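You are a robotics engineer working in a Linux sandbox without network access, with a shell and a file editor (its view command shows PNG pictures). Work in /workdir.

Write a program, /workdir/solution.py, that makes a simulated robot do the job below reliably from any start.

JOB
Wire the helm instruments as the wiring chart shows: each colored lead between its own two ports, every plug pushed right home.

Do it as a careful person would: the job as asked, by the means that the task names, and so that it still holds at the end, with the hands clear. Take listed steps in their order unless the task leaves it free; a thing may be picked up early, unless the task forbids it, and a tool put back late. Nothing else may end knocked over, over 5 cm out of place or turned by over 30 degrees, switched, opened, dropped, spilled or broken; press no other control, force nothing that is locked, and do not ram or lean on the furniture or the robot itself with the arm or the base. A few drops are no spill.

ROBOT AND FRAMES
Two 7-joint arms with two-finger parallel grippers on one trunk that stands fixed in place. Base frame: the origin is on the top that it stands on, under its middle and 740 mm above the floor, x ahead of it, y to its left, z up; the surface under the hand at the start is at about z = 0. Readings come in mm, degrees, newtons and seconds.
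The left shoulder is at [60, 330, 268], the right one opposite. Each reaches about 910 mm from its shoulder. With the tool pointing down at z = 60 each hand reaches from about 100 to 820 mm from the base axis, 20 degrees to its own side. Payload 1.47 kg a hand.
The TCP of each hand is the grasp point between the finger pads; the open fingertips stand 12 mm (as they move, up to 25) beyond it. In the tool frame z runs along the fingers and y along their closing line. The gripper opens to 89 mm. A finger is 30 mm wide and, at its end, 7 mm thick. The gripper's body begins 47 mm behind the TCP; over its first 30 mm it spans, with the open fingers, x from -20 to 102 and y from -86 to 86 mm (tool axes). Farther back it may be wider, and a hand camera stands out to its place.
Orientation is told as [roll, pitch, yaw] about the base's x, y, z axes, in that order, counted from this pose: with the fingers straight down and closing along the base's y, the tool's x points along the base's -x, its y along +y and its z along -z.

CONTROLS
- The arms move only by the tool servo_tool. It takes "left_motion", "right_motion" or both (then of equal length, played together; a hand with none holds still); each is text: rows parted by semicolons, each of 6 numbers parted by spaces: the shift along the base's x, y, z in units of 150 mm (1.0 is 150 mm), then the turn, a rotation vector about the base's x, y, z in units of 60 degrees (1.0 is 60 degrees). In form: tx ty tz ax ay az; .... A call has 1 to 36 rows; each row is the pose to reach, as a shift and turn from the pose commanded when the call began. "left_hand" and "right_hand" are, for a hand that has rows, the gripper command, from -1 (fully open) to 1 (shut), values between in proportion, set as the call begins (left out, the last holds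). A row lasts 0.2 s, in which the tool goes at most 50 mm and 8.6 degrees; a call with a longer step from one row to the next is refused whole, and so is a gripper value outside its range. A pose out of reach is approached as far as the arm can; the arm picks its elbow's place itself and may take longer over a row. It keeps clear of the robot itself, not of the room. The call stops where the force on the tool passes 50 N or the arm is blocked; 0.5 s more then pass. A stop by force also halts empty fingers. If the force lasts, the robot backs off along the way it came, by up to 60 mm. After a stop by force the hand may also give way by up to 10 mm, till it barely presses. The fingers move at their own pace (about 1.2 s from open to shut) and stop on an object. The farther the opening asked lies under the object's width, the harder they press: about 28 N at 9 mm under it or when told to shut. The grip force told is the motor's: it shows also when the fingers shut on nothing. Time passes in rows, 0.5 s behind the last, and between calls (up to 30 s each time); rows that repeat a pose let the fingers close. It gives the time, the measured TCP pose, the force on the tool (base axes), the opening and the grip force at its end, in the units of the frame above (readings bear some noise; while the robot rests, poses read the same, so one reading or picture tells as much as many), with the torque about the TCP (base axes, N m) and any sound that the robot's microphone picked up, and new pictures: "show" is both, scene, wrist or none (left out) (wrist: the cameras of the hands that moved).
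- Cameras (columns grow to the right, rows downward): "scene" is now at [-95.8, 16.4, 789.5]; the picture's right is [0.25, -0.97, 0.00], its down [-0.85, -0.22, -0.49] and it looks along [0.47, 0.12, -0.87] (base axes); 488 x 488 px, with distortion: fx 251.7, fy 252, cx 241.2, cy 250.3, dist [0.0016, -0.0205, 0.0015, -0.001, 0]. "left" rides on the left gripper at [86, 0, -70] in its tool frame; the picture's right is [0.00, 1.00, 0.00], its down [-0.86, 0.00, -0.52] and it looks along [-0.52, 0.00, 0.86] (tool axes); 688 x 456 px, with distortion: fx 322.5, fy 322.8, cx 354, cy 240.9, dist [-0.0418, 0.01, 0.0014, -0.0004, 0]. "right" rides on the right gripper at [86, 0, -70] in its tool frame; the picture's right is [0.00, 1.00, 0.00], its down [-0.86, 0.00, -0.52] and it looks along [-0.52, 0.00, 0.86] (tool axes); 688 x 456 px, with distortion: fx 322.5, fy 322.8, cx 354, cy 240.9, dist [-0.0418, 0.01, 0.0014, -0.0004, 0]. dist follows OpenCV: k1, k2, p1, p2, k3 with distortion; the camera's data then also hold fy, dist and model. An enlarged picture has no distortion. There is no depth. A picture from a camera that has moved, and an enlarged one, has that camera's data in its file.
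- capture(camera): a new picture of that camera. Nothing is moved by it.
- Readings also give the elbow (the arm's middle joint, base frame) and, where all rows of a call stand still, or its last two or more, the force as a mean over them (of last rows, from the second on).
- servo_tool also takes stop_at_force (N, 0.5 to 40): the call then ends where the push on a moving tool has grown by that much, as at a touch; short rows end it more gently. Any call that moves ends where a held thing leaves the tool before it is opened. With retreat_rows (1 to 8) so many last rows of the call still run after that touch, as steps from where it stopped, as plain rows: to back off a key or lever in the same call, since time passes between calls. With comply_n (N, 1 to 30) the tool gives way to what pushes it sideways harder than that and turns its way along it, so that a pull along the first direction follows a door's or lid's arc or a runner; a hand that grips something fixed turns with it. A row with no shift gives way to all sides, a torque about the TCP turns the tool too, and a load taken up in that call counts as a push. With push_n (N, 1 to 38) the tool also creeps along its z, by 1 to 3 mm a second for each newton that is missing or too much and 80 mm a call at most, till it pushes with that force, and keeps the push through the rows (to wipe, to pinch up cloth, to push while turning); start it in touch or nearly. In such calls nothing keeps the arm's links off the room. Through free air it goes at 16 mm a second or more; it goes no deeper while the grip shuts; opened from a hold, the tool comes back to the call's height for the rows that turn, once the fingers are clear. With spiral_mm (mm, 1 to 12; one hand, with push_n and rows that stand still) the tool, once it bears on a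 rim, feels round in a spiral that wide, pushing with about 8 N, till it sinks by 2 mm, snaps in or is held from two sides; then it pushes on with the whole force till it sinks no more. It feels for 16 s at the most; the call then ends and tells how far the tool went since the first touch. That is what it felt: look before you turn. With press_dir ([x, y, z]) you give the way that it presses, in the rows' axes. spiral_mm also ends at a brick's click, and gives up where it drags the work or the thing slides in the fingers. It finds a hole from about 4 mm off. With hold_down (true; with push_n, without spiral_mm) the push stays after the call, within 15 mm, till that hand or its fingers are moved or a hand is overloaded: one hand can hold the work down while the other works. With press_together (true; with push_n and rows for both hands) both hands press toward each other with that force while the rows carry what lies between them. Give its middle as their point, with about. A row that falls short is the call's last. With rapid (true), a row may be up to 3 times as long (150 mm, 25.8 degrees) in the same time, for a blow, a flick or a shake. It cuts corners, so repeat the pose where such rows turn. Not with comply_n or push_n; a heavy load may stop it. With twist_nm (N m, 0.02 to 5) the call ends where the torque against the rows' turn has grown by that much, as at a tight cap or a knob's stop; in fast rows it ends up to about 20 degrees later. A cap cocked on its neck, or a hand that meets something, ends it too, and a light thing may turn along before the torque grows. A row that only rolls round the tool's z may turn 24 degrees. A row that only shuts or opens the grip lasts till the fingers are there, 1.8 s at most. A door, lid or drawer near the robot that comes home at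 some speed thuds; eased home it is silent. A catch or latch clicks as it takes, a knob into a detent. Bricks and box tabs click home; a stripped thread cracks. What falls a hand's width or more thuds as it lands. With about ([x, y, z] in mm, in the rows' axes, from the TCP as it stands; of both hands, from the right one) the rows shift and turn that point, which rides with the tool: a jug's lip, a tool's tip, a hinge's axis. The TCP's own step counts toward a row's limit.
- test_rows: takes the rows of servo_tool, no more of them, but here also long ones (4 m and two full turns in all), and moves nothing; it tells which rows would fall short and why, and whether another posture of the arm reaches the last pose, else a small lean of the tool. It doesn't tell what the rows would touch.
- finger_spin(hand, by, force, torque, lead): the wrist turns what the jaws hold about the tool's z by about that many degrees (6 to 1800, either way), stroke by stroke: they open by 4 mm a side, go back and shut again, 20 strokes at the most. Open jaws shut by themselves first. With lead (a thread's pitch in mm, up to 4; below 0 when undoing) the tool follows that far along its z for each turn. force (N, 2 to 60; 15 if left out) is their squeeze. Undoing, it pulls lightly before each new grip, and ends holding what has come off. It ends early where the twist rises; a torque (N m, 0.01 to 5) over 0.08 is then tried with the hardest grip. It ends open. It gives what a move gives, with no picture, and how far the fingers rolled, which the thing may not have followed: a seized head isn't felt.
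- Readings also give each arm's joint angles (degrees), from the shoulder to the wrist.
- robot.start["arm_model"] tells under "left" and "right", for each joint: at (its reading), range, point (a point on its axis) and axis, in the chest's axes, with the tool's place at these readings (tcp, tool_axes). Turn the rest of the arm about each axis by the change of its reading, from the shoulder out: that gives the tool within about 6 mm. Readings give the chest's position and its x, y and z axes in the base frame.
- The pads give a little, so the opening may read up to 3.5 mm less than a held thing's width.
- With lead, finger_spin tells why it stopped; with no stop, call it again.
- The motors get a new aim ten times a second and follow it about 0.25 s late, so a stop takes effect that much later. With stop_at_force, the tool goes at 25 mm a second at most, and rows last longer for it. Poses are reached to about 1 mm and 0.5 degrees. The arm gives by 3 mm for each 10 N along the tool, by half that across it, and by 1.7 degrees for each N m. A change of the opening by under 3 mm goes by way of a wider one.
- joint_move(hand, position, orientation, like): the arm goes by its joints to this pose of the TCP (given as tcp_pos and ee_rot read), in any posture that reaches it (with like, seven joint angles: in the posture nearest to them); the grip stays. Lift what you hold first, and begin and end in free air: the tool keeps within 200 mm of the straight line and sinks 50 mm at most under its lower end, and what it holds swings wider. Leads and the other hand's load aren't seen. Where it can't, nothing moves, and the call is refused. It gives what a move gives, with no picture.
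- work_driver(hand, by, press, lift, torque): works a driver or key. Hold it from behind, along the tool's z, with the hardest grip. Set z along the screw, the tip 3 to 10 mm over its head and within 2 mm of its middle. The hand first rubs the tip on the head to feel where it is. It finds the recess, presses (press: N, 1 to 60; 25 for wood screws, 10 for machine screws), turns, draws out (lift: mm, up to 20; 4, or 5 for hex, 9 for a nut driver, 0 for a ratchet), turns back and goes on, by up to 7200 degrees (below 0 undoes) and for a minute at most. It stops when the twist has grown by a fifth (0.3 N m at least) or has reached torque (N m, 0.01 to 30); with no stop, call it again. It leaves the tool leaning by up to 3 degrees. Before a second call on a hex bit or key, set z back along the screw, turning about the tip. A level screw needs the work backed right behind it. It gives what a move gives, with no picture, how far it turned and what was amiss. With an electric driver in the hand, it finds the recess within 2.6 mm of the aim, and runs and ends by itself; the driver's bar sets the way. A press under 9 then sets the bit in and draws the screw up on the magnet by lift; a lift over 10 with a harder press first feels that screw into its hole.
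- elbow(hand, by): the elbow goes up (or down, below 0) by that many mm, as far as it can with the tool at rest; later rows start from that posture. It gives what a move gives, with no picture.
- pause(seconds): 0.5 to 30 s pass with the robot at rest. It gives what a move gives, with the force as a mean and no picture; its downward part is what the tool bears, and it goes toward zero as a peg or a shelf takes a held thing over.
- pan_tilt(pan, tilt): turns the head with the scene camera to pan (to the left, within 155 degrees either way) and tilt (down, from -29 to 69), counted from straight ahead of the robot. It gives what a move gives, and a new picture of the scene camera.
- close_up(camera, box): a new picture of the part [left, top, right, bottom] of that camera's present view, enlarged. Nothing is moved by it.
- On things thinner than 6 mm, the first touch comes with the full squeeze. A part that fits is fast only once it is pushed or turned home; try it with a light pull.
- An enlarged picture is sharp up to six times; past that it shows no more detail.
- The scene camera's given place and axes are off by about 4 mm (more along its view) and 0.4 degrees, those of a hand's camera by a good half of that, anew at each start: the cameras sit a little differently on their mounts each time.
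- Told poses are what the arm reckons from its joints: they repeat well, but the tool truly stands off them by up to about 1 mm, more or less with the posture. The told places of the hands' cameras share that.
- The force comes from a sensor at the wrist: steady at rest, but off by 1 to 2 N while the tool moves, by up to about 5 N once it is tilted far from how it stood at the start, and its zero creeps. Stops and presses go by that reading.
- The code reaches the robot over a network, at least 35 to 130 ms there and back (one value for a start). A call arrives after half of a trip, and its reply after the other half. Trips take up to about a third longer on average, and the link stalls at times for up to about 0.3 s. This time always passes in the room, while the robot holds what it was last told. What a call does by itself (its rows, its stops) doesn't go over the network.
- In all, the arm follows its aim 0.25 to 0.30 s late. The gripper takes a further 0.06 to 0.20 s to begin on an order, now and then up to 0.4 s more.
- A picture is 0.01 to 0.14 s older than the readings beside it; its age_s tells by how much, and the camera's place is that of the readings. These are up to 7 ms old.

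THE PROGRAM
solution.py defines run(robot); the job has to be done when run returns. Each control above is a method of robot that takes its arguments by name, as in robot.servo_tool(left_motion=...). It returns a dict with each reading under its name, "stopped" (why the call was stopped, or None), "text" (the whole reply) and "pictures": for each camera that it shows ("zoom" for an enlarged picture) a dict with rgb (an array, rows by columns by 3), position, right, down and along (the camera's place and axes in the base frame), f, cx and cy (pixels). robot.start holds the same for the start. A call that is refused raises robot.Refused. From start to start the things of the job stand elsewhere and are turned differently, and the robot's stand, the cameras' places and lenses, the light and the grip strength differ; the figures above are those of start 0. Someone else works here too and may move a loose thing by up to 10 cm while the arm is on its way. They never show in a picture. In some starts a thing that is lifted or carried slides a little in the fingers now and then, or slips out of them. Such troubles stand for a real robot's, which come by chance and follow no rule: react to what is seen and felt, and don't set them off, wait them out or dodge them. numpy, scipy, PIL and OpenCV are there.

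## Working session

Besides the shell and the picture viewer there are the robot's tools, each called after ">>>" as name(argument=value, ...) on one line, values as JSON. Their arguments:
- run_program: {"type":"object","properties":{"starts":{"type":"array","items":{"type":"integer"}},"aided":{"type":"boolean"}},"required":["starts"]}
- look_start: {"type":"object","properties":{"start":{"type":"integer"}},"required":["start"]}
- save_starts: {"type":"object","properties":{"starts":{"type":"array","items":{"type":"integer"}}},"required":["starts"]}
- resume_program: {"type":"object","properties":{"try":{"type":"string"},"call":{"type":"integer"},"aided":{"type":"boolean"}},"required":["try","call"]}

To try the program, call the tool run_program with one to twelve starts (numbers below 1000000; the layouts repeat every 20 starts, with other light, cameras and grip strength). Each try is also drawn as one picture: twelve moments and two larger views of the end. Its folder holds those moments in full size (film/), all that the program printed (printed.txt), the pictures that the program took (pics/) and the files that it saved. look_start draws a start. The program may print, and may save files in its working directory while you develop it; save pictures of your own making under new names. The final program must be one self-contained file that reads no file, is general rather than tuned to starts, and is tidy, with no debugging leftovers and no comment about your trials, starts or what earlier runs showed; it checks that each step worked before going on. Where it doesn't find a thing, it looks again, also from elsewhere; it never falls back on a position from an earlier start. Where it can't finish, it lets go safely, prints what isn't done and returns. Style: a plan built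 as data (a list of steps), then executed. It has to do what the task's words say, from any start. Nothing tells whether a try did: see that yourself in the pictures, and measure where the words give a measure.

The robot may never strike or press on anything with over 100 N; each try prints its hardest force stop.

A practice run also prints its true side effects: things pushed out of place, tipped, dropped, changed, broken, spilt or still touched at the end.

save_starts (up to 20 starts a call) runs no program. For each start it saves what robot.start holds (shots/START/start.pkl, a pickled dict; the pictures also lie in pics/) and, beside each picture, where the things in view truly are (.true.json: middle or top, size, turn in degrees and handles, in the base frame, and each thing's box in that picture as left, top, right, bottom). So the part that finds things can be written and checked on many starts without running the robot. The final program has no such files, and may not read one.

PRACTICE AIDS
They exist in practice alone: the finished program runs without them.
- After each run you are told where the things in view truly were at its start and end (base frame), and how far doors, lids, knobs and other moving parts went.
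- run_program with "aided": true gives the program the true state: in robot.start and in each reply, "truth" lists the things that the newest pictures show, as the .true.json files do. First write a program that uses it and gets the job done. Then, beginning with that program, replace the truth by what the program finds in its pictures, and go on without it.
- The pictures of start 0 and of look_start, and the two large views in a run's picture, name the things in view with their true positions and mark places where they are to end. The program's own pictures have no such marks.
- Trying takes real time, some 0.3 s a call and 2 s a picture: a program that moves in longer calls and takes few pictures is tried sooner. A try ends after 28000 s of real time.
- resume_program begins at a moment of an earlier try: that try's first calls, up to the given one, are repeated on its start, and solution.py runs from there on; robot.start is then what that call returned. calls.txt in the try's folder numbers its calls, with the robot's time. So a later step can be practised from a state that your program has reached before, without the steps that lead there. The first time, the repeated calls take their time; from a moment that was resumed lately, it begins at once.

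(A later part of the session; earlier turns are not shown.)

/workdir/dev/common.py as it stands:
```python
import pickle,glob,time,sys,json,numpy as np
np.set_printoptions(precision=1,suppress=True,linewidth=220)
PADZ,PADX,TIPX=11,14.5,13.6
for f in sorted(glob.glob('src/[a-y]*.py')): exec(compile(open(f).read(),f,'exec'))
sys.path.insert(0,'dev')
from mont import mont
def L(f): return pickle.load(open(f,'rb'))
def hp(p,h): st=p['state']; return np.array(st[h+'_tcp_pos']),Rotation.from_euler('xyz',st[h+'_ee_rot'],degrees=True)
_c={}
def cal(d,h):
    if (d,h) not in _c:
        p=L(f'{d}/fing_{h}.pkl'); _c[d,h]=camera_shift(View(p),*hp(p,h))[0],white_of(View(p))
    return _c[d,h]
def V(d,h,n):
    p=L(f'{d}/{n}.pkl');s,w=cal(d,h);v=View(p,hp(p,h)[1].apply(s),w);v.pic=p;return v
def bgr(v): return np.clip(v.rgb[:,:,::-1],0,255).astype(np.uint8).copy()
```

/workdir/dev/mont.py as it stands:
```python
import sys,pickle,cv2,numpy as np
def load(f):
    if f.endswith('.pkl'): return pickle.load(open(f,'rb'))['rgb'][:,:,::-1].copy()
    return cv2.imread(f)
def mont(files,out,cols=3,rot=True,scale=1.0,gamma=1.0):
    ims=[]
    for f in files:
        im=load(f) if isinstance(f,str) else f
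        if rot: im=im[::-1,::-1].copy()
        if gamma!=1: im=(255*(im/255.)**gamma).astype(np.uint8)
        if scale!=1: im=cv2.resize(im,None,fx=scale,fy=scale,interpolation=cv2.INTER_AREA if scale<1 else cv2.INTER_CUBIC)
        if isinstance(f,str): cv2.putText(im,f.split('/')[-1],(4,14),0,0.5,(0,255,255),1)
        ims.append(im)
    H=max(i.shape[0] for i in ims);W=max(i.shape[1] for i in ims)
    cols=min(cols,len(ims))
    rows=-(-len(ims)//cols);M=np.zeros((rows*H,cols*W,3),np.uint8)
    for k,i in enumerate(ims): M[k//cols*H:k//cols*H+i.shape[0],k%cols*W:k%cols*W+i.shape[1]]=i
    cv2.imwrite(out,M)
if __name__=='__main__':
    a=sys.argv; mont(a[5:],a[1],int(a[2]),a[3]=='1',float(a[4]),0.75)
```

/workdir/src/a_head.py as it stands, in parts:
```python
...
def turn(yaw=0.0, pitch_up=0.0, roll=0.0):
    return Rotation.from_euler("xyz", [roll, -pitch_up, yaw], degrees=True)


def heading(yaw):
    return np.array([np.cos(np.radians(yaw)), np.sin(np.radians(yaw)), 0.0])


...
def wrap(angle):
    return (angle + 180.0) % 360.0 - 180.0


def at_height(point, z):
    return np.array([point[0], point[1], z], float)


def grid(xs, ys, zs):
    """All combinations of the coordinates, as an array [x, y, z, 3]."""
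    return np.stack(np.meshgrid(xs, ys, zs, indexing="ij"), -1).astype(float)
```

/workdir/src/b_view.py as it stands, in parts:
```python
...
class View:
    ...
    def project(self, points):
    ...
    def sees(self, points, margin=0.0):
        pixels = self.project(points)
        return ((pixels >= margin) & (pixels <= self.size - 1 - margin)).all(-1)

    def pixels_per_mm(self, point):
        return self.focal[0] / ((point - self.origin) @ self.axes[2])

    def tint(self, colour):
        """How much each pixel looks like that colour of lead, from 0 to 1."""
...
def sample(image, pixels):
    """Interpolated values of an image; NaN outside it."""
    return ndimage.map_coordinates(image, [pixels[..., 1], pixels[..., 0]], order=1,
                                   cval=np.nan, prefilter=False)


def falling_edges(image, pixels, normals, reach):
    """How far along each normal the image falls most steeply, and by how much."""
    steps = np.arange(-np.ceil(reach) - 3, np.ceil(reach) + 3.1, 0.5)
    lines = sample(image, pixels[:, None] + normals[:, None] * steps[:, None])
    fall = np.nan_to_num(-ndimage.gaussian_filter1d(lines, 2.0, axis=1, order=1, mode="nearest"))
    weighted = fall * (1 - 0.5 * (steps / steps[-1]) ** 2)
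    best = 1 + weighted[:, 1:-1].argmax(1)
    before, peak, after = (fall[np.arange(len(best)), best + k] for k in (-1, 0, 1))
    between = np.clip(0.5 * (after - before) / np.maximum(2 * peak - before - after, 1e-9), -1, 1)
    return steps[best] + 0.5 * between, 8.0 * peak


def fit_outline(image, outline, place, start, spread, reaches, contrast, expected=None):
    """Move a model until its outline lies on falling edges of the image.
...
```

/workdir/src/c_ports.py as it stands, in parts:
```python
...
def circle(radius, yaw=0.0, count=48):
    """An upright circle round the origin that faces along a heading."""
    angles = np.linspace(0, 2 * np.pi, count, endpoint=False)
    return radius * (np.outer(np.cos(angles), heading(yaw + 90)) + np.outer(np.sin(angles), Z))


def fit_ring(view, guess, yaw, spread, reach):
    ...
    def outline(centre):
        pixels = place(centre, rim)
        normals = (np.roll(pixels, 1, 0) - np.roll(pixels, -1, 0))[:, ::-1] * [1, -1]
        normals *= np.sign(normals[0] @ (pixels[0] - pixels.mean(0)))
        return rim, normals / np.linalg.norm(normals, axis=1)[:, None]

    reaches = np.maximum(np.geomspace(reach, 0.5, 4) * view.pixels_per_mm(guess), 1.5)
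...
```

View /workdir/tmp/m.png

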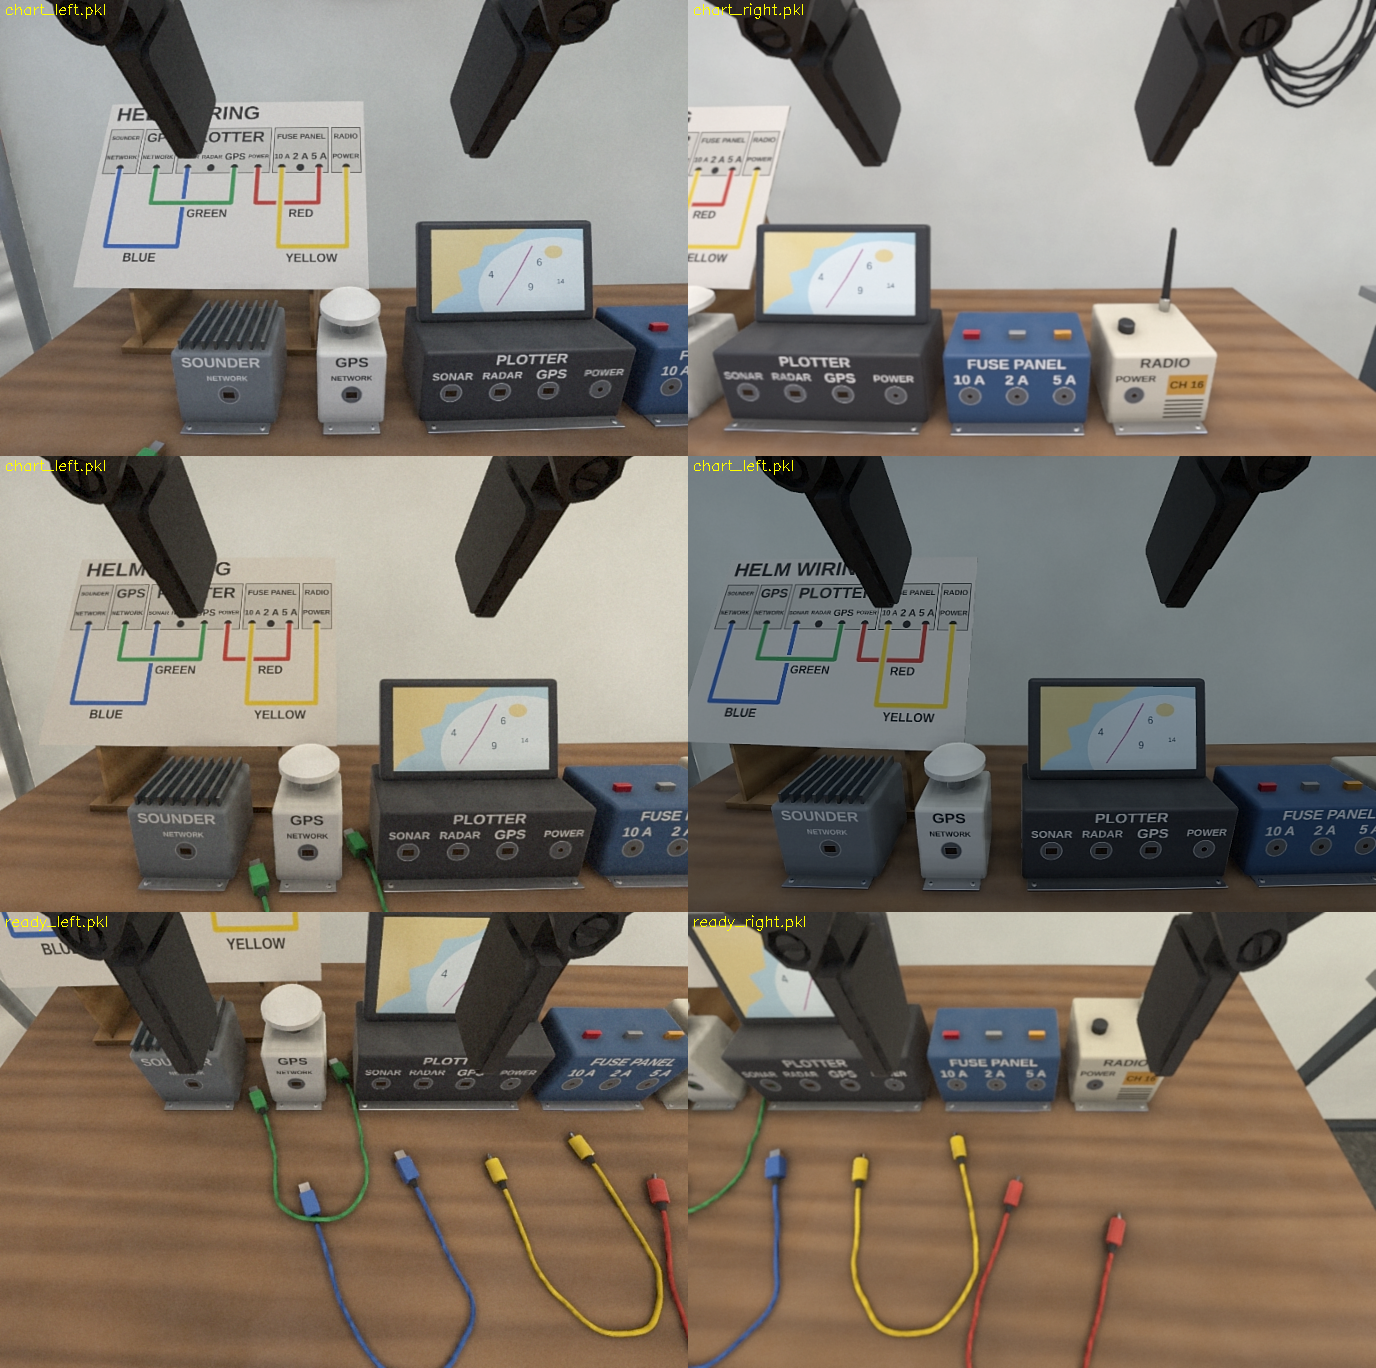

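```bash
cd /workdir && df -h . | tail -1; du -sh runs; ls runs/008_start1 runs/008_start1/pics | head -60 | tr '\n' ' '; head -c 600 runs/008_start1/calls.txt; python3 - <<'E'
import pickle,glob,numpy as np
for s in range(20):
    d=pickle.load(open(f'shots/{s}/start.pkl','rb'))
    print(s,*[np.round(d[h+k]).astype(int).tolist() for h in('left','right') for k in('_tcp_pos','_joint angles')],d['left_ee_rot'])
for h in('left','right'): print([j['range'] for j in d['arm_model'][h]['joints']] if 'joints' in d['arm_model'][h] else d['arm_model'][h])
for f in sorted(glob.glob('runs/008*/ready_right.pkl'))[:6]:
    st=pickle.load(open(f,'rb'))['state'];print(st['left_joint angles'],st['right_joint angles'],st.get("left joints allow a turn about the tool's z of"),st.get("right joints allow a turn about the tool's z of"))
E
```

```text
/dev/vda        252G  2.0G   80G   3% /
538M	runs
runs/008_start1: calls.txt chart_left.pkl chart_right.pkl film film.png fing_left.pkl fing_right.pkl held_blue.pkl held_green.pkl held_red.pkl held_yellow.pkl hover_blue.pkl hover_green.pkl hover_red.pkl hover_yellow.pkl hoverz_blue.pkl hoverz_green.pkl hoverz_red.pkl hoverz_yellow.pkl pics ports0_left.pkl ports0_right.pkl ports1_left.pkl ports1_right.pkl ports_left.pkl ports_right.pkl printed.txt ready_left.pkl ready_right.pkl solution.py  runs/008_start1/pics: 000_left.json 000_left.png 000_right.json 000_right.png 000_scene.json 000_scene.png 003_left.json 003_left.png 004_right.json 004_right.png 006_left.json 006_left.png 007_zoom.json 007_zoom.png 010_left.json 010_left.png 011_zoom.json 011_zoom.png 012_zoom.json 012_zoom.png 015_right.json 015_right.png 016_zoom.json 016_zoom.png 019_right.json 019_right.png 020_zoom.json 1 1.2 s servo_tool
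2 2.6 s servo_tool
3 2.7 s capture
4 2.8 s capture
5 4.8 s servo_tool
6 4.8 s capture
7 4.9 s close_up
8 6.5 s servo_tool
9 6.5 s capture
10 6.6 s close_up
11 6.7 s close_up
12 8.5 s servo_tool
13 10.5 s servo_tool
14 10.5 s capture
15 10.6 s close_up
16 12.2 s servo_tool
17 12.3 s capture
18 12.3 s close_up
19 12.4 s close_up
20 14.2 s servo_tool
21 16.4 s servo_tool
22 16.4 s capture
23 16.5 s close_up
24 18.1 s servo_tool
25 19.5 s servo_tool
26 20.9 s servo_tool
27 21.0 s close_up
28 22.4 s servo_tool
29 23.6 s servo_tool
30 24.8 s servo_tool
31 26.9 s servo_tool
32 29.10 [340, 313, 374] [55, -47, -30, 124, -21, 98, -150] [462, -24, 380] [25, 7, 14, 84, -2, 89, -142] [0.0, 0.0, 0.0]
1 [417, 203, 405] [86, -30, -47, 104, -22, 97, -139] [371, -125, 343] [58, -22, -20, 118, -7, 82, -140] [0.0, 0.0, 0.1]
2 [385, 73, 446] [33, -8, 4, 89, 1, 99, -142] [332, -208, 404] [65, -38, -25, 117, -15, 98, -138] [0.0, 0.0, 0.1]
3 [366, 139, 364] [52, -23, -16, 116, -6, 86, -142] [373, -118, 363] [57, -20, -18, 114, -6, 85, -140] [0.0, 0.0, 0.0]
4 [391, 398, 340] [-41, -30, 22, 124, 11, 84, 157] [318, -39, 371] [42, -17, 6, 111, 2, 86, -133] [0.0, 0.0, -0.1]
5 [371, 127, 356] [53, -22, -16, 116, -6, 84, -141] [367, -136, 397] [60, -22, -21, 110, -8, 92, -140] [0.0, 0.0, 0.2]
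6 [389, 250, 340] [52, -32, -28, 124, -14, 85, -151] [480, -98, 346] [25, 0, 4, 97, 0, 82, -151] [0.0, 0.0, 0.0]
7 [366, 140, 413] [69, -24, -27, 106, -10, 95, -137] [352, -171, 427] [70, -29, -27, 107, -13, 99, -137] [0.0, 0.1, 0.0]
8 [361, 153, 444] [47, -21, -12, 101, -4, 99, -145] [373, -121, 412] [55, -18, -17, 104, -5, 93, -141] [0.1, 0.0, 0.0]
9 [371, 277, 358] [92, -59, -43, 120, -38, 106, -126] [392, -2, 409] [40, 0, 4, 87, 0, 93, -135] [0.0, 0.0, 0.1]
10 [346, 184, 429] [67, -31, -26, 108, -13, 100, -138] [360, -154, 345] [62, -28, -24, 122, -11, 85, -138] [0.0, 0.0, 0.0]
11 [345, 186, 378] [64, -34, -25, 119, -14, 92, -138] [358, -159, 405] [69, -28, -28, 110, -13, 95, -136] [0.0, 0.0, 0.0]
12 [363, 147, 390] [47, -23, -12, 112, -5, 90, -144] [357, -161, 425] [67, -27, -26, 107, -11, 98, -138] [0.0, 0.0, 0.0]
13 [377, 269, 444] [86, -43, -40, 103, -28, 110, -136] [373, -120, 372] [54, -20, -16, 112, -5, 87, -141] [0.0, 0.0, 0.0]
14 [344, 187, 403] [64, -33, -24, 114, -13, 96, -138] [361, -151, 398] [57, -25, -19, 111, -8, 92, -141] [0.1, 0.0, 0.0]
15 [259, 678, 397] [-88, -15, 23, 103, 6, 91, 114] [462, -27, 357] [26, 6, 11, 89, -1, 85, -142] [0.0, 0.0, -0.1]
16 [348, 178, 440] [72, -30, -28, 105, -14, 102, -136] [377, -105, 401] [49, -16, -11, 104, -3, 91, -142] [0.0, 0.1, -0.1]
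17 [462, 17, 358] [26, 7, 13, 87, -2, 86, -141] [320, -226, 436] [65, -39, -24, 112, -15, 104, -138] [0.0, 0.0, -0.1]
18 [348, 181, 442] [44, -26, -11, 105, -5, 100, -147] [345, -186, 433] [66, -31, -25, 108, -13, 100, -138] [0.0, 0.1, 0.0]
19 [354, 166, 362] [59, -30, -22, 120, -11, 88, -140] [352, -172, 430] [67, -28, -26, 107, -12, 99, -138] [0.0, 0.0, 0.0]
{'at': [59.13, -29.63, -21.85, 120.24, -10.62, 87.65, -139.65], 'range': [[-175.0, 175.0], [-116.0, 118.0], [-175.0, 175.0], [-3.0, 181.0], [-175.0, 175.0], [-95.0, 178.0], [-175.0, 175.0]], 'point': [[60.0, 330.0, 0.0], [60.0, 330.0, 0.0], [-14.3, 454.3, 254.7], [24.2, 428.0, 278.8], [296.6, 215.3, 340.8], [296.6, 215.3, 340.8], [354.5, 166.1, 243.8]], 'axis': [[0.0, 0.0, -1.0], [0.8583, 0.5131, 0.0], [0.2537, -0.4244, -0.8692], [0.6306, 0.7539, -0.184], [-0.7614, 0.647, 0.0413], [0.6475, 0.7621, 0.0], [0.0001, -0.0002, 1.0]], 'slides': [False, False, False, False, False, False, False], 'tcp': [354.5, 166.1, 94.0], 'tool_axes': [[-1.0, 0.0, 0.0001], [0.0, 1.0, 0.0002], [-0.0001, 0.0002, -1.0]]}
{'at': [66.88, -28.47, -25.68, 106.8, -12.08, 99.01, -137.96], 'range': [[-175.0, 175.0], [-116.0, 118.0], [-175.0, 175.0], [-3.0, 181.0], [-175.0, 175.0], [-95.0, 178.0], [-175.0, 175.0]], 'point': [[60.0, -330.0, 0.0], [60.0, -330.0, 0.0], [5.2, -458.4, 257.6], [42.4, -429.1, 280.2], [295.6, -222.6, 408.8], [295.6, -222.6, 408.8], [352.1, -171.7, 311.9]], 'axis': [[0.0, 0.0, 1.0], [-0.9197, 0.3927, 0.0], [-0.1872, -0.4384, 0.8791], [-0.6793, 0.7042, 0.2065], [0.7334, 0.6613, 0.1572], [-0.6697, 0.7427, -0.0001], [0.0005, 0.0004, -1.0]], 'slides': [False, False, False, False, False, False, False], 'tcp': [352.2, -171.6, 162.1], 'tool_axes': [[-1.0, 0.0001, -0.0005], [0.0001, 1.0, 0.0004], [0.0005, 0.0004, -1.0]]}
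[76.9, -51.8, -31.7, 138.7, -24.6, 88.5, -123.2] [53.1, -43.7, -17.4, 139.8, -12.0, 82.7, -138.2] [120.0, -360.0] [360.0, -120.0]
[44.5, -42.2, -11.3, 139.9, -7.7, 81.8, -142.9] [61.1, -45.8, -22.5, 139.5, -16.1, 84.1, -133.5] [120.0, -360.0] [360.0, -120.0]
[81.5, -53.7, -34.1, 138.2, -27.0, 90.3, -120.4] [49.8, -43.0, -15.2, 139.8, -10.3, 82.3, -140.0] [120.0, -360.0] [360.0, -120.0]
[-50.7, -71.4, 41.8, 135.5, 40.9, 105.5, 158.3] [24.2, -41.2, 3.1, 140.1, 2.0, 81.1, -153.8] [360.0, 0.0] [280.0, -120.0]
[23.0, -41.3, 3.9, 140.0, 2.6, 81.2, -154.6] [63.0, -46.2, -23.7, 139.4, -17.1, 84.6, -132.3] [120.0, -270.0] [360.0, -120.0]
[55.8, -44.2, -19.1, 139.6, -13.3, 83.2, -136.5] [61.6, -46.0, -22.9, 139.6, -16.4, 84.2, -133.1] [120.0, -360.0] [360.0, -120.0]
```

```bash
cd /workdir && sed -i 's/-PADZ/-11.0/g; s/PADX/14.5/g; s/-TIPX/-13.6/g' src/b_view.py && cat > src/d_chart.py <<'E'
def line_ends(tint):
    """The two upper ends (row, column) of the largest U-shaped line in an upright image."""
    mask = tint > 0.4
    labels, count = ndimage.label(ndimage.maximum_filter(mask, 31))
    best, most = None, 200
    for label in range(1, count + 1):
        spots = np.argwhere(mask & (labels == label))
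        low, high = spots.min(0), spots.max(0)
        across = (spots[:, 1] - low[1]) / (high[1] - low[1] + 1)
        inside = (np.abs(across - 0.5) < 0.15) & (spots[:, 0] < (low[0] + high[0]) / 2)
        if len(spots) > most and (high - low).min() > 25 and not inside.any():
            legs = spots[across < 0.5], spots[across >= 0.5]
            ends = [leg[leg[:, 0] < leg[:, 0].min() + 4].mean(0) for leg in legs]
            if abs(ends[0][0] - ends[1][0]) < 12:
                best, most = ends, len(spots)
    return best


def read_chart(view):
    """The numbers of the two dots that each colour joins, and how many dots there are."""
    ahead = grid([450], np.arange(480, -480, -1), np.arange(150, -250, -1))[0].swapaxes(0, 1)
    pixels = view.project(view.origin + ahead)
    ends = {colour: line_ends(np.nan_to_num(sample(view.tint(colour), pixels)))
            for colour in HUES}
    ends = {colour: pair for colour, pair in ends.items() if pair}
    if not ends:
        return {}, 0
    joined = np.vstack(list(ends.values()))
    row = np.polyfit(joined[:, 1], joined[:, 0], 1)

    # A dot that no line joins is a dark round spot in line with the others.
    columns = np.arange(ahead.shape[1])
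    rows = np.polyval(row, columns) + np.arange(-5, 1)[:, None]
    light = ndimage.gaussian_filter(sample(view.grey, pixels), 2.0)
    strip = sample(light, np.stack(np.broadcast_arrays(columns, rows), -1)).min(0)
    paper = np.minimum(*(np.roll(ndimage.maximum_filter(strip, 7), by) for by in (-10, 10)))
    spots = columns[(strip < 0.55 * paper) & (strip == ndimage.minimum_filter(strip, 15))]
    pitch = np.diff(np.sort(joined[:, 1])).min()
    dots = list(joined[:, 1])
    for spot in sorted(spots, key=lambda spot: np.abs(joined[:, 1] - spot).min()):
        if 12 < np.abs(np.subtract(dots, spot)).min() < 1.8 * pitch:
            dots.append(spot)
    dots.sort()
    return {colour: [dots.index(end[1]) for end in pair] for colour, pair in ends.items()}, len(dots)


E
cat > dev/t_chart.py <<'E'
exec(open('dev/common.py').read())
for d in sorted(glob.glob('runs/008*')):
  for h in SIDES:
    t=time.time();print(d[-7:],h,read_chart(V(d,h,'chart_'+h)),'%.1f'%(time.time()-t))
E
python3 dev/t_chart.py
```

```text
_start1 left ({'blue': [0, 2], 'green': [1, 4], 'red': [5, 8], 'yellow': [6, 9]}, 10) 0.4
_start1 right ({}, 0) 0.3
start12 left ({'blue': [0, 2], 'green': [1, 4], 'red': [5, 8], 'yellow': [6, 9]}, 10) 0.3
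start12 right ({'red': [0, 3]}, 5) 0.3
start13 left ({'blue': [0, 2], 'green': [1, 4], 'red': [5, 8], 'yellow': [6, 9]}, 10) 0.3
start13 right ({}, 0) 0.3
start15 left ({'green': [1, 4], 'red': [5, 8], 'yellow': [6, 9]}, 10) 0.3
start15 right ({}, 0) 0.3
start17 left ({'blue': [0, 2], 'green': [1, 4], 'red': [5, 8]}, 10) 0.3
start17 right ({'green': [0, 3], 'red': [4, 7]}, 9) 0.3
start19 left ({'blue': [0, 2], 'green': [1, 4], 'red': [5, 8], 'yellow': [6, 9]}, 10) 0.2
start19 right ({}, 0) 0.2
_start2 left ({'blue': [0, 2], 'green': [1, 4], 'red': [5, 8], 'yellow': [6, 9]}, 10) 0.2
_start2 right ({'yellow': [0, 3]}, 4) 0.2
_start4 left ({'green': [1, 4], 'red': [5, 8], 'yellow': [6, 9]}, 10) 0.3
_start4 right ({}, 0) 0.3
_start5 left ({'blue': [0, 2], 'green': [1, 4], 'red': [5, 8], 'yellow': [6, 9]}, 10) 0.3
_start5 right ({'red': [0, 2]}, 4) 0.3
_start6 left ({'blue': [0, 2], 'green': [1, 4], 'red': [5, 8], 'yellow': [6, 9]}, 10) 0.3
_start6 right ({}, 0) 0.3
_start7 left ({'blue': [0, 2], 'green': [1, 4], 'red': [5, 8], 'yellow': [6, 9]}, 10) 0.4
_start7 right ({}, 0) 0.3
_start9 left ({'green': [1, 4], 'red': [5, 8], 'yellow': [6, 9]}, 10) 0.3
_start9 right ({}, 0) 0.3
```

```bash
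cd /workdir && cat > src/d_chart.py <<'E'
def line_tops(tint):
    """Where thin lines end upward in an upright image, as (row, column)."""
    line = tint > 0.4
    line &= ~ndimage.maximum_filter(ndimage.minimum_filter(line, 13), 19)
    line = ndimage.binary_opening(ndimage.maximum_filter(line, (1, 7)), np.ones((18, 1)))
    labels, count = ndimage.label(line)
    legs = [np.argwhere(labels == label + 1) for label in range(count)]
    return [leg[leg[:, 0] < leg[:, 0].min() + 4].mean(0) for leg in legs]


def read_chart(view):
    """The numbers of the two dots that each colour joins, and how many dots there are."""
    ahead = grid([450], np.arange(480, -480, -1), np.arange(150, -200, -1))[0].swapaxes(0, 1)
    pixels = view.project(view.origin + ahead)
    tops = [(colour, top) for colour in HUES
            for top in line_tops(np.nan_to_num(sample(view.tint(colour), pixels)))]
    level = [[(colour, top) for colour, top in tops if abs((top - first) @ [1, slope]) < 3.5]
             for _, first in tops for slope in np.arange(-0.06, 0.061, 0.005)]
    ends = max(level, key=len, default=[])
    if len(ends) < 2:
        return {}, 0
    joined = np.array([top for _, top in ends])

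    # A dot that no line joins is a dark round spot in line with the others.
    columns = np.arange(ahead.shape[1])
    rows = np.polyval(np.polyfit(joined[:, 1], joined[:, 0], 1), columns) + np.arange(-5, 1)[:, None]
    light = ndimage.gaussian_filter(sample(view.grey, pixels), 2.0)
    strip = sample(light, np.stack(np.broadcast_arrays(columns, rows), -1)).min(0)
    paper = np.minimum(*(np.roll(ndimage.maximum_filter(strip, 7), by) for by in (-10, 10)))
    spots = columns[(strip < 0.55 * paper) & (strip == ndimage.minimum_filter(strip, 15))]
    pitch = np.median(np.diff(np.sort(joined[:, 1])))
    dots = list(joined[:, 1])
    for spot in sorted(spots, key=lambda spot: np.abs(joined[:, 1] - spot).min()):
        if 0.4 * pitch < np.abs(np.subtract(dots, spot)).min() < 1.5 * pitch:
            dots.append(spot)
    dots.sort()
    wiring = {colour: sorted(dots.index(top[1]) for hue, top in ends if hue == colour)
              for colour in HUES}
    return {colour: pair for colour, pair in wiring.items() if len(pair) == 2}, len(dots)


E
python3 dev/t_chart.py | grep left
```

```text
_start1 left ({'blue': [0, 2], 'green': [1, 4], 'red': [5, 8], 'yellow': [6, 9]}, 10) 0.4
start12 left ({'blue': [0, 2], 'green': [1, 4], 'red': [5, 8], 'yellow': [6, 9]}, 10) 0.3
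start13 left ({'blue': [0, 2], 'green': [1, 4], 'red': [5, 8], 'yellow': [6, 9]}, 10) 0.3
start15 left ({'blue': [0, 2], 'green': [1, 4], 'red': [5, 8], 'yellow': [6, 9]}, 10) 0.3
start17 left ({'blue': [0, 2], 'green': [1, 4], 'red': [5, 8], 'yellow': [6, 9]}, 10) 0.3
start19 left ({'blue': [0, 2], 'green': [1, 4], 'red': [5, 8], 'yellow': [6, 9]}, 10) 0.4
_start2 left ({'blue': [0, 2], 'green': [1, 4], 'red': [5, 8], 'yellow': [6, 9]}, 10) 0.4
_start4 left ({'blue': [0, 2], 'green': [1, 4], 'red': [5, 8], 'yellow': [6, 9]}, 10) 0.4
_start5 left ({'blue': [0, 2], 'green': [1, 4], 'red': [5, 8], 'yellow': [6, 9]}, 10) 0.4
_start6 left ({'blue': [0, 2], 'green': [1, 4], 'red': [5, 8], 'yellow': [6, 9]}, 10) 0.4
_start7 left ({'blue': [0, 2], 'green': [1, 4], 'red': [5, 8], 'yellow': [6, 9]}, 10) 0.3
_start9 left ({'blue': [0, 2], 'green': [1, 4], 'red': [5, 8], 'yellow': [6, 9]}, 10) 0.3
```

```bash
cd /workdir && python3 dev/mont.py tmp/m.png 4 1 0.5 runs/008_start{1,15,6}/{hoverz_blue,held_blue,hoverz_red,held_yellow}.pkl runs/007_start0/{g_far,g_in2,g_out,r_far}.pkl
```

```text
(no output)
```

View /workdir/tmp/m.png

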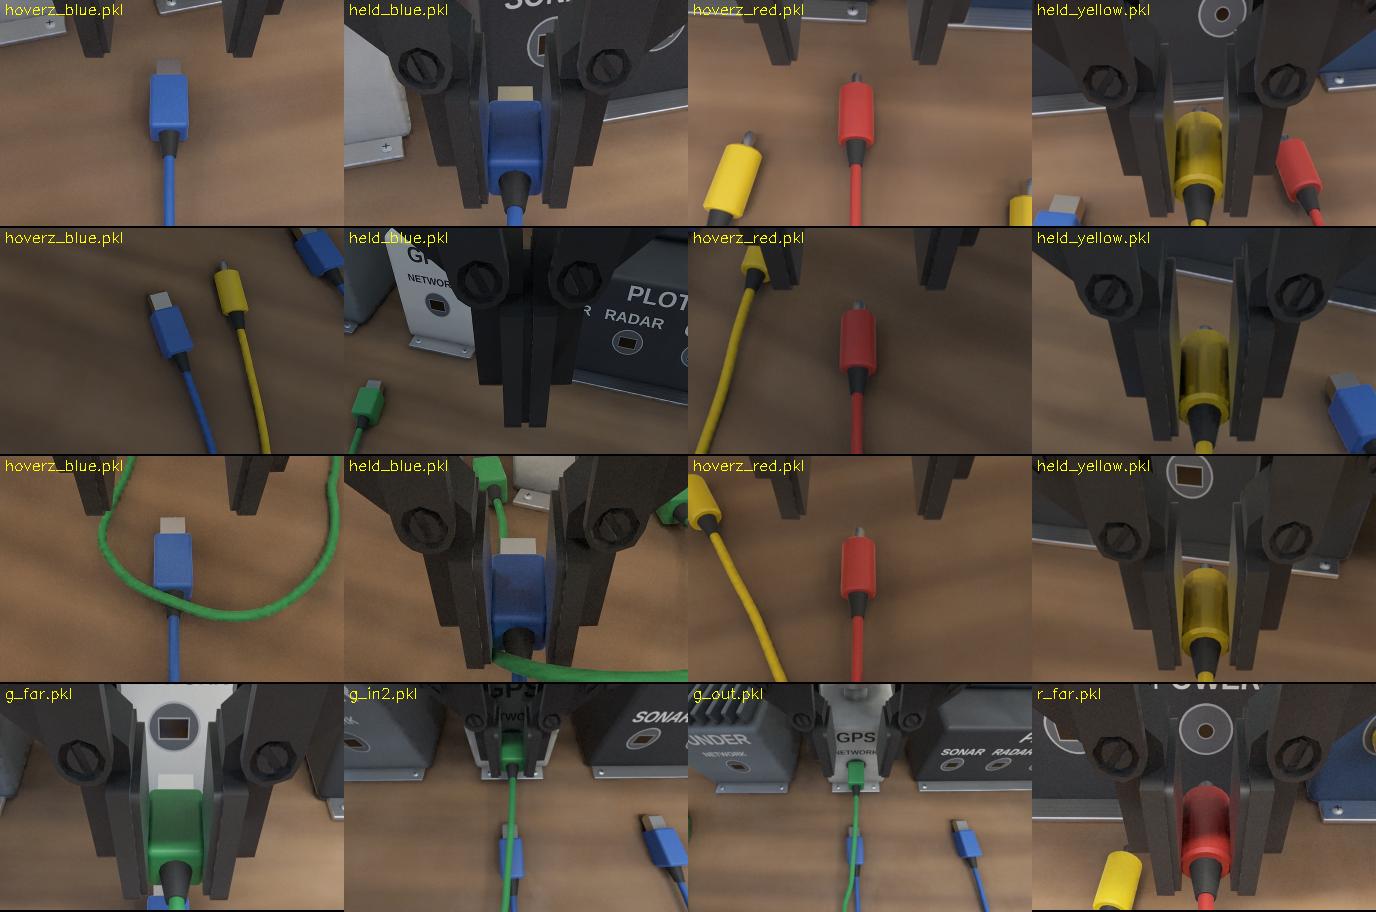

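```bash
cd /workdir && cat > src/e_plugs.py <<'E'
# ---------------------------------------------------------------- plugs and cables

@dataclass
class Plug:
    colour: str
    kind: str
    centre: np.ndarray
    yaw: float
    share: float = 0.0

    def at(self, points):
        """Points of the plug's own frame in the base frame."""
        return self.centre + np.asarray(points, float) @ turn(self.yaw).as_matrix().T


def body_corners(kind):
    """Points whose hull is the coloured body of a plug."""
    rim = circle(PLUG_RADIUS, count=24)
    if kind == "box":
        rim = circle(1.5, count=12)
        rim += np.sign(rim.round(6)) * [0, BODY_WIDTH[kind] / 2 - 1.5, PLUG_RADIUS - 1.5]
    return np.vstack([scale * rim + end * length * X for end in (-1, 1)
                      for scale, length in ((1.0, BODY_HALF - 1.0), (0.88, BODY_HALF))])


def fit_body(view, colour, kind, pose, start, spread, reach, sides=True, expected=None):
    """Fit the outline of a plug's body; pose(state) gives its centre and rotation."""
    corners = body_corners(kind)

    def place(state, points):
        centre, rotation = pose(state)
        return view.project(centre + rotation.apply(points))

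    def outline(state):
        hull = cv2.convexHull(place(state, corners).astype(np.float32), returnPoints=False)[:, 0]
        hull = corners[np.r_[hull, hull[0]]]
        run = np.r_[0, np.linalg.norm(np.diff(place(state, hull), axis=0), axis=1).cumsum()]
        stops = np.linspace(0, run[-1], 90, endpoint=False)
        points = np.stack([np.interp(stops, run, hull[:, k]) for k in range(3)], 1)
        pixels = place(state, points)
        normals = outward(pixels)
        boot = place(state, np.outer(np.arange(BODY_HALF, 2 * BODY_HALF), -X))
        shown = cKDTree(boot).query(pixels)[0] > 5.0 * scale
        if not sides:
            shown &= np.abs(points[:, 1]) < 7.0
        return points[shown], normals[shown]

    scale = view.pixels_per_mm(pose(np.asarray(start))[0])
    return fit_outline(view.tint(colour), outline, place, start, spread,
                       np.maximum(np.geomspace(reach, 0.6, 5) * scale, 1.5), 0.25, expected)


def plug_likeness(view, colour, centres, yaw):
    """How much each place looks like a coloured body with a dark boot and a cable behind it."""
    def levels(image, xs, ys):
        points = turn(yaw).apply(grid(xs, ys, [0]).reshape(-1, 3))
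        values = np.nan_to_num(sample(image, view.project(centres[:, None] + points)))
        return values.reshape(-1, len(xs), len(ys))

    tint = view.tint(colour)
    body = levels(tint, [-12, -6, 0, 6, 12], [-6, 0, 6]).mean((1, 2))
    beside = levels(tint, [-10, 0, 10], [-19, 19]).mean((1, 2))
    ends = levels(tint, [-22, 24], [-6, 0, 6]).mean((1, 2))
    cable = levels(tint, [-29, -33, -37, -41], [-3, -1.5, 0, 1.5, 3]).max(2).mean(1)
    boot = levels(view.grey, [-21, -19], [0]).mean((1, 2))
    ground = levels(view.grey, [-24, 24], [-12, 12]).mean((1, 2))
    return body - beside - ends + 0.5 * cable + np.clip(1 - boot / (ground + 1), 0, 0.5)


def find_plugs(view, colour, kind, middle, extent):
    """The plugs of one colour that lie within an extent (x, y) of a place on the table."""
    xs, ys = (np.arange(middle[k] - extent[k], middle[k] + extent[k], 2.0) for k in (0, 1))
    places = grid(xs, ys, [PLUG_RADIUS])[:, :, 0]
    top = np.nan_to_num(sample(view.tint(colour), view.project(places)))
    centres = places[(ndimage.uniform_filter(top, 7) > 0.45) & (ndimage.uniform_filter(top, 25) < 0.55)]
    if not len(centres):
        return []
    yaws = np.arange(-180, 180, 7.5)
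    scores = np.stack([plug_likeness(view, colour, centres, yaw) for yaw in yaws], 1)
    plugs = []
    while scores.max() > 0.85:
        index, angle = np.unravel_index(scores.argmax(), scores.shape)
        best = scores.max()
        scores[np.linalg.norm(centres - centres[index], axis=1) < 15.0] = 0
        state, share = fit_body(view, colour, kind, lambda s: (at_height(s, PLUG_RADIUS), turn(s[2])),
                                [*centres[index, :2], yaws[angle]], [3.0, 3.0, 5.0], 3.0)
        plug = Plug(colour, kind, at_height(state, PLUG_RADIUS), wrap(state[2]), share)
        plug.best = best
        if share > 0.5 and all(np.linalg.norm(plug.centre - other.centre) > 14 for other in plugs):
            plugs.append(plug)
    return plugs


E
python3 - <<'E'
import re
s=open('/workdir/src/c_ports.py').read()
s=s.replace('''        pixels = place(centre, rim)
        normals = (np.roll(pixels, 1, 0) - np.roll(pixels, -1, 0))[:, ::-1] * [1, -1]
        normals *= np.sign(normals[0] @ (pixels[0] - pixels.mean(0)))
        return rim, normals / np.linalg.norm(normals, axis=1)[:, None]
''','''        return rim, outward(place(centre, rim))
''')
open('/workdir/src/c_ports.py','w').write(s)
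s=open('/workdir/src/b_view.py').read()
s=s.replace('''def falling_edges(''','''def outward(pixels):
    """The outward normals of a closed convex outline."""
    normals = (np.roll(pixels, 1, 0) - np.roll(pixels, -1, 0))[:, ::-1] * [1, -1]
    normals *= np.sign(normals[0] @ (pixels[0] - pixels.mean(0)))
    return normals / np.linalg.norm(normals, axis=1)[:, None]


def falling_edges(''')
open('/workdir/src/b_view.py','w').write(s)
E
cat > dev/t_plugs.py <<'E'
exec(open('dev/common.py').read())
K=dict(blue='box',green='box',red='barrel',yellow='barrel')
for names in (['ready_left','ready_right'],['hoverz_'+c for c in K]):
  E=[];t0=time.time()
  for d in sorted(glob.glob('runs/008*')):
    for n in names:
        h='left' if n.split('_')[1] in('left','blue','green') else 'right'
        try: v=V(d,h,n)
        except FileNotFoundError: continue
        tr=L(f'{d}/{n.replace("hoverz","hover")}.pkl')['truth']
        for c in K:
            P=find_plugs(v,c,K[c],[350,0],[250,620])
            T=[(np.array(t['centre'])-2*(K[c]=='box')*heading(t['yaw']+90),t['yaw']+90) for t in tr if t['name']==c+' plug']
            for p in P:
                m=[(np.linalg.norm(p.centre-a),k) for k,(a,y) in enumerate(T)]
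                if m and min(m)[0]<12:
                    a,y=T.pop(min(m)[1]);E.append([*(p.centre-a)[:2],wrap(p.yaw-y),10*p.share,10*p.best])
                    if abs(E[-1][2])>8 or min(m)[0]>5: print('off',d[-7:],n,c,np.array(E[-1]),a)
                else: print('false',d[-7:],n,c,p.centre,round(p.share,2),round(p.best,2))
            for a,y in T:
                if v.sees(a,25*v.pixels_per_mm(a)): print('miss',d[-7:],n,c,a,v.project(a))
  E=np.array(E);print(len(E),E.mean(0),E.std(0),E.min(0),time.time()-t0)
E
python3 dev/t_plugs.py
```

```text
false _start1 ready_right blue [ 498.  -144.4    8. ] 0.64 1.05
off start12 ready_right blue [ 2.3  5.7  9.   8.3 18.6] [370.  194.1   8. ]
false start12 ready_right blue [ 498.3 -140.8    8. ] 0.65 1.03
off start17 ready_right green [ 2.2  3.3  9.7  6.9 19.3] [345.1 136.6   8. ]
false start19 ready_right blue [ 498.6 -288.4    8. ] 0.55 0.92
miss start19 ready_right blue [293.5  31.4   8. ] [564.3 134.2]
miss _start2 ready_right green [408.   57.8   8. ] [552.3 226.6]
off _start5 ready_right blue [-1.7  3.7 11.   8.  19.8] [366.  129.6   8. ]
false _start5 ready_right blue [ 492.4 -141.1    8. ] 0.68 0.97
false _start6 ready_right blue [496.4 -92.8   8. ] 0.54 0.94
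miss _start6 ready_right green [527.2 193.2   8. ] [613.3 292.9]
153 [ 0.7 -0.1  0.   8.8 19.6] [1.6 1.5 3.7 1.1 0.7] [-3.8 -4.7 -6.9  5.2 14.8] 38.289140462875366
miss _start2 hoverz_blue green [391.  180.8   8. ] [487.6 330.7]
miss _start5 hoverz_yellow blue [389.    7.6   8. ] [536.2 332.7]
68 [ 0.3  0.2 -0.1  8.4 19.3] [0.8 0.8 1.3 1.4 1.5] [-1.5 -1.7 -5.1  5.1 12.3] 19.260777235031128
```

```bash
cd /workdir && cat > tmp/a.py <<'E'
exec(open('dev/common.py').read())
ims=[]
for d,h,n,c in [(2,'left','hoverz_blue','green'),(5,'right','hoverz_yellow','blue'),(2,'left','held_green','green'),(15,'right','held_yellow','yellow'),(5,'left','held_blue','blue'),(9,'right','held_red','red')]:
    v=V(f'runs/008_start{d}',h,n);ims+=[bgr(v),cv2.cvtColor((v.tint(c)*255).astype(np.uint8),8)]
mont(ims,'tmp/m.png',4,True,0.5)
# colour statistics
K=dict(blue='box',green='box',red='barrel',yellow='barrel')
for c in K:
  A=[];B=[]
  for d in sorted(glob.glob('runs/008*')):
    h='left' if K[c]=='box' else 'right'
    try:v=V(d,h,'hoverz_'+c)
    except: continue
    hsv=cv2.cvtColor(cv2.GaussianBlur(v.rgb,(0,0),.8),cv2.COLOR_RGB2HSV);m=ndimage.binary_erosion(v.tint(c)>.3,iterations=8)
    hsv[...,0]=wrap(hsv[...,0]-HUES[c])+HUES[c]
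    A.append(np.percentile(hsv[m]*[1,100,1],[5,95],axis=0));B.append(np.percentile(hsv[:100,:150].reshape(-1,3)*[1,100,1],[10,90],axis=0))
  print(c,np.min(A,(0,1)),np.max(A,(0,1)),'table',np.percentile(B,[5,95],(0,1)).ravel())
E
python3 tmp/a.py
```

```text
blue [221.   67.7  49. ] [224.2  80.9 183.2] table [382.   39.9  57.4 386.8  48.7 132.2]
green [133.   57.6  49.2] [142.4  73.9 142.9] table [ 22.6  40.5  51.5  27.2  48.1 121.6]
red [-1.7 68.8 72. ] [  4.2  80.9 178.3] table [ 20.2  40.8  57.   26.   49.7 112.9]
yellow [ 44.9  79.1 117.6] [ 47.7  93.  207.8] table [  4.9  41.1  68.9  25.4  69.8 121.2]
```

View /workdir/tmp/m.png

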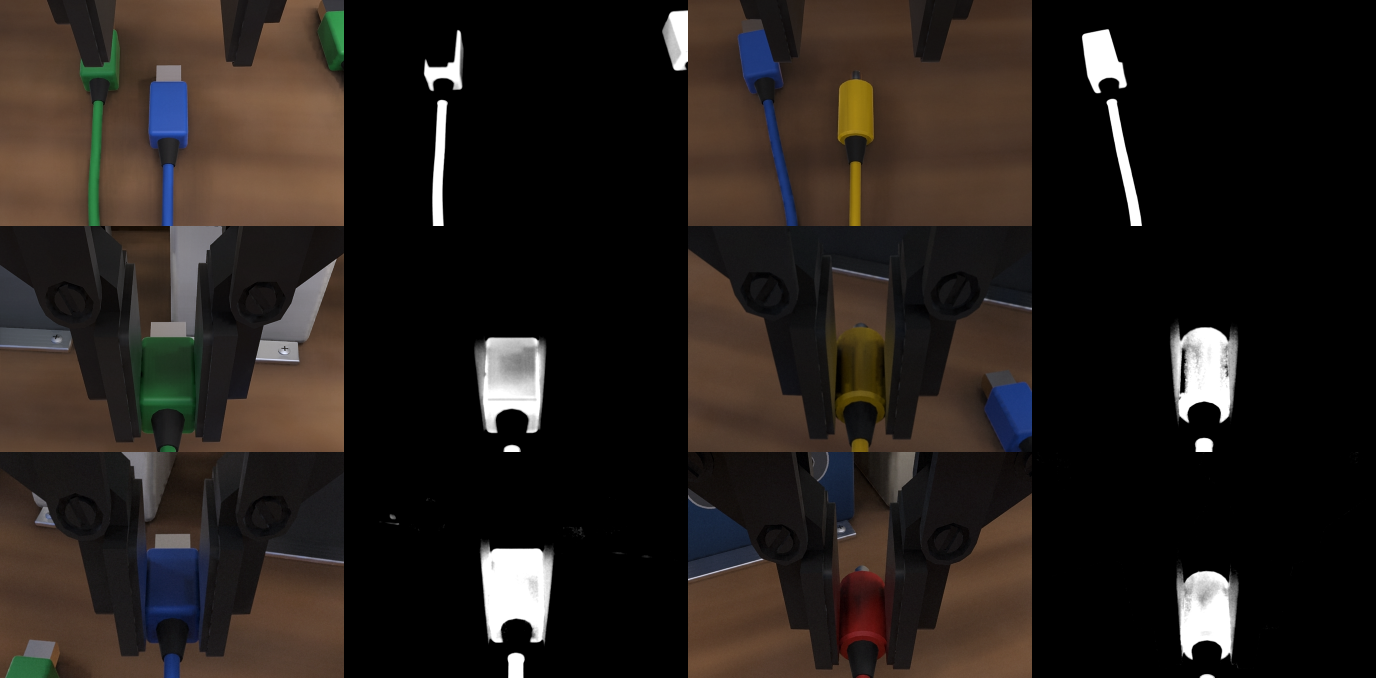

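```bash
cd /workdir && python3 - <<'E'
s=open('src/e_plugs.py').read()
s=s.replace("scores.max() > 0.85","scores.max() > 1.15")
s=s.replace('''        if not sides:
            shown &= np.abs(points[:, 1]) < 7.0
        return points[shown], normals[shown]
''','''        if not held:
            return points[shown], normals[shown]

        # The pads mirror the body's sides, so the two ends of the boot stand in for them.
        shown &= (np.abs(points[:, 1]) < 7.0) | (points[:, 0] < -12.0)
        parts = [(points[shown], normals[shown])]
        for back, radius, sign in ((0.0, BR, -1.0), (BL, CR, 1.0)):
            rim = circle(radius, count=24) - (BODY_HALF + back) * X
            parts.append((rim[1:12], sign * outward(place(state, rim))[1:12]))
        return [np.vstack(part) for part in zip(*parts)]
''').replace("sides=True","held=False")
open('src/e_plugs.py','w').write(s)
E
cat > dev/t_held.py <<'E'
exec(open('dev/common.py').read())
np.set_printoptions(precision=2)
K=dict(blue='box',green='box',red='barrel',yellow='barrel')
for BR,BL,CR,spread in ((5,10,2.25,[5,1,5,10]),(5,10,2.25,[5,1,5,.1]),(5.5,10,2.25,[5,1,5,.1])):
 ims=[]
 for c in K:
  E=[]
  for d in sorted(glob.glob('runs/008*')):
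    h='left' if K[c]=='box' else 'right'
    try:v=V(d,h,'held_'+c)
    except: continue
    if v.pic['state'][h+'_finger_gap']<10: continue
    p,R=hp(v.pic,h)
    pose=lambda s:(p+R.apply(s[:3]),R*turn(0,s[3]))
    s,q=fit_body(v,c,K[c],pose,[5,0,-21,0],spread,3.0,held=True)
    tip=s[:3]+turn(0,s[3]).apply([14+TIP_LENGTH[K[c]],0,0])
    E.append([*s,tip[2],q])
  E=np.array(E);print(c,len(E),np.median(E,0),E.std(0),E.min(0)[-1])
  im=bgr(v);cc,rr=pose(s)
  for u in v.project(cc+rr.apply(np.vstack([body_corners(K[c]),circle(BR)-14*X,circle(CR,count=16)-(14+BL)*X]))): cv2.circle(im,tuple(np.round(u).astype(int)),1,(255,255,255),-1)
  ims.append(im[:300,250:440])
mont(ims,'tmp/m.png',4,True,1.8,0.7)
E
python3 dev/t_held.py
```

```text
blue 11 [  3.24   0.06 -18.55  -2.24 -19.72   0.74] [1.67 0.27 2.15 3.22 2.32 0.09] 0.5862068965517241
green 11 [  9.25   0.02 -24.47   3.83 -22.43   0.84] [0.85 0.21 0.82 1.18 0.92 0.04] 0.7068965517241379
red 12 [  6.56  -0.11 -22.47   3.11 -21.46   0.83] [0.71 0.39 0.69 1.34 0.9  0.05] 0.7254901960784313
yellow 12 [  6.53  -0.1  -22.32   2.69 -21.36   0.91] [0.67 0.32 0.57 0.54 0.47 0.07] 0.7307692307692307
blue 11 [  5.65   0.08 -20.56  -0.   -20.56   0.64] [0.72 0.34 0.82 0.   0.82 0.07] 0.5396825396825397
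green 11 [  5.64   0.15 -21.49  -0.   -21.49   0.64] [1.58 0.27 1.27 0.   1.27 0.03] 0.5806451612903226
red 12 [  3.47  -0.14 -20.17   0.   -20.17   0.72] [1.34 0.44 1.28 0.   1.28 0.03] 0.6792452830188679
yellow 12 [  3.85  -0.12 -20.03   0.   -20.03   0.74] [0.84 0.33 0.65 0.   0.65 0.03] 0.6792452830188679
blue 11 [  5.29   0.17 -20.34   0.   -20.34   0.59] [0.87 0.36 1.29 0.   1.29 0.05] 0.5238095238095238
green 11 [  4.88   0.22 -20.88   0.   -20.88   0.62] [1.29 0.27 1.06 0.   1.06 0.05] 0.5
red 12 [  3.38  -0.12 -20.14   0.   -20.14   0.61] [1.3  0.42 1.27 0.   1.28 0.05] 0.5660377358490566
yellow 12 [  3.79  -0.12 -19.97   0.   -19.97   0.61] [0.6  0.33 0.49 0.   0.49 0.05] 0.5471698113207547
```

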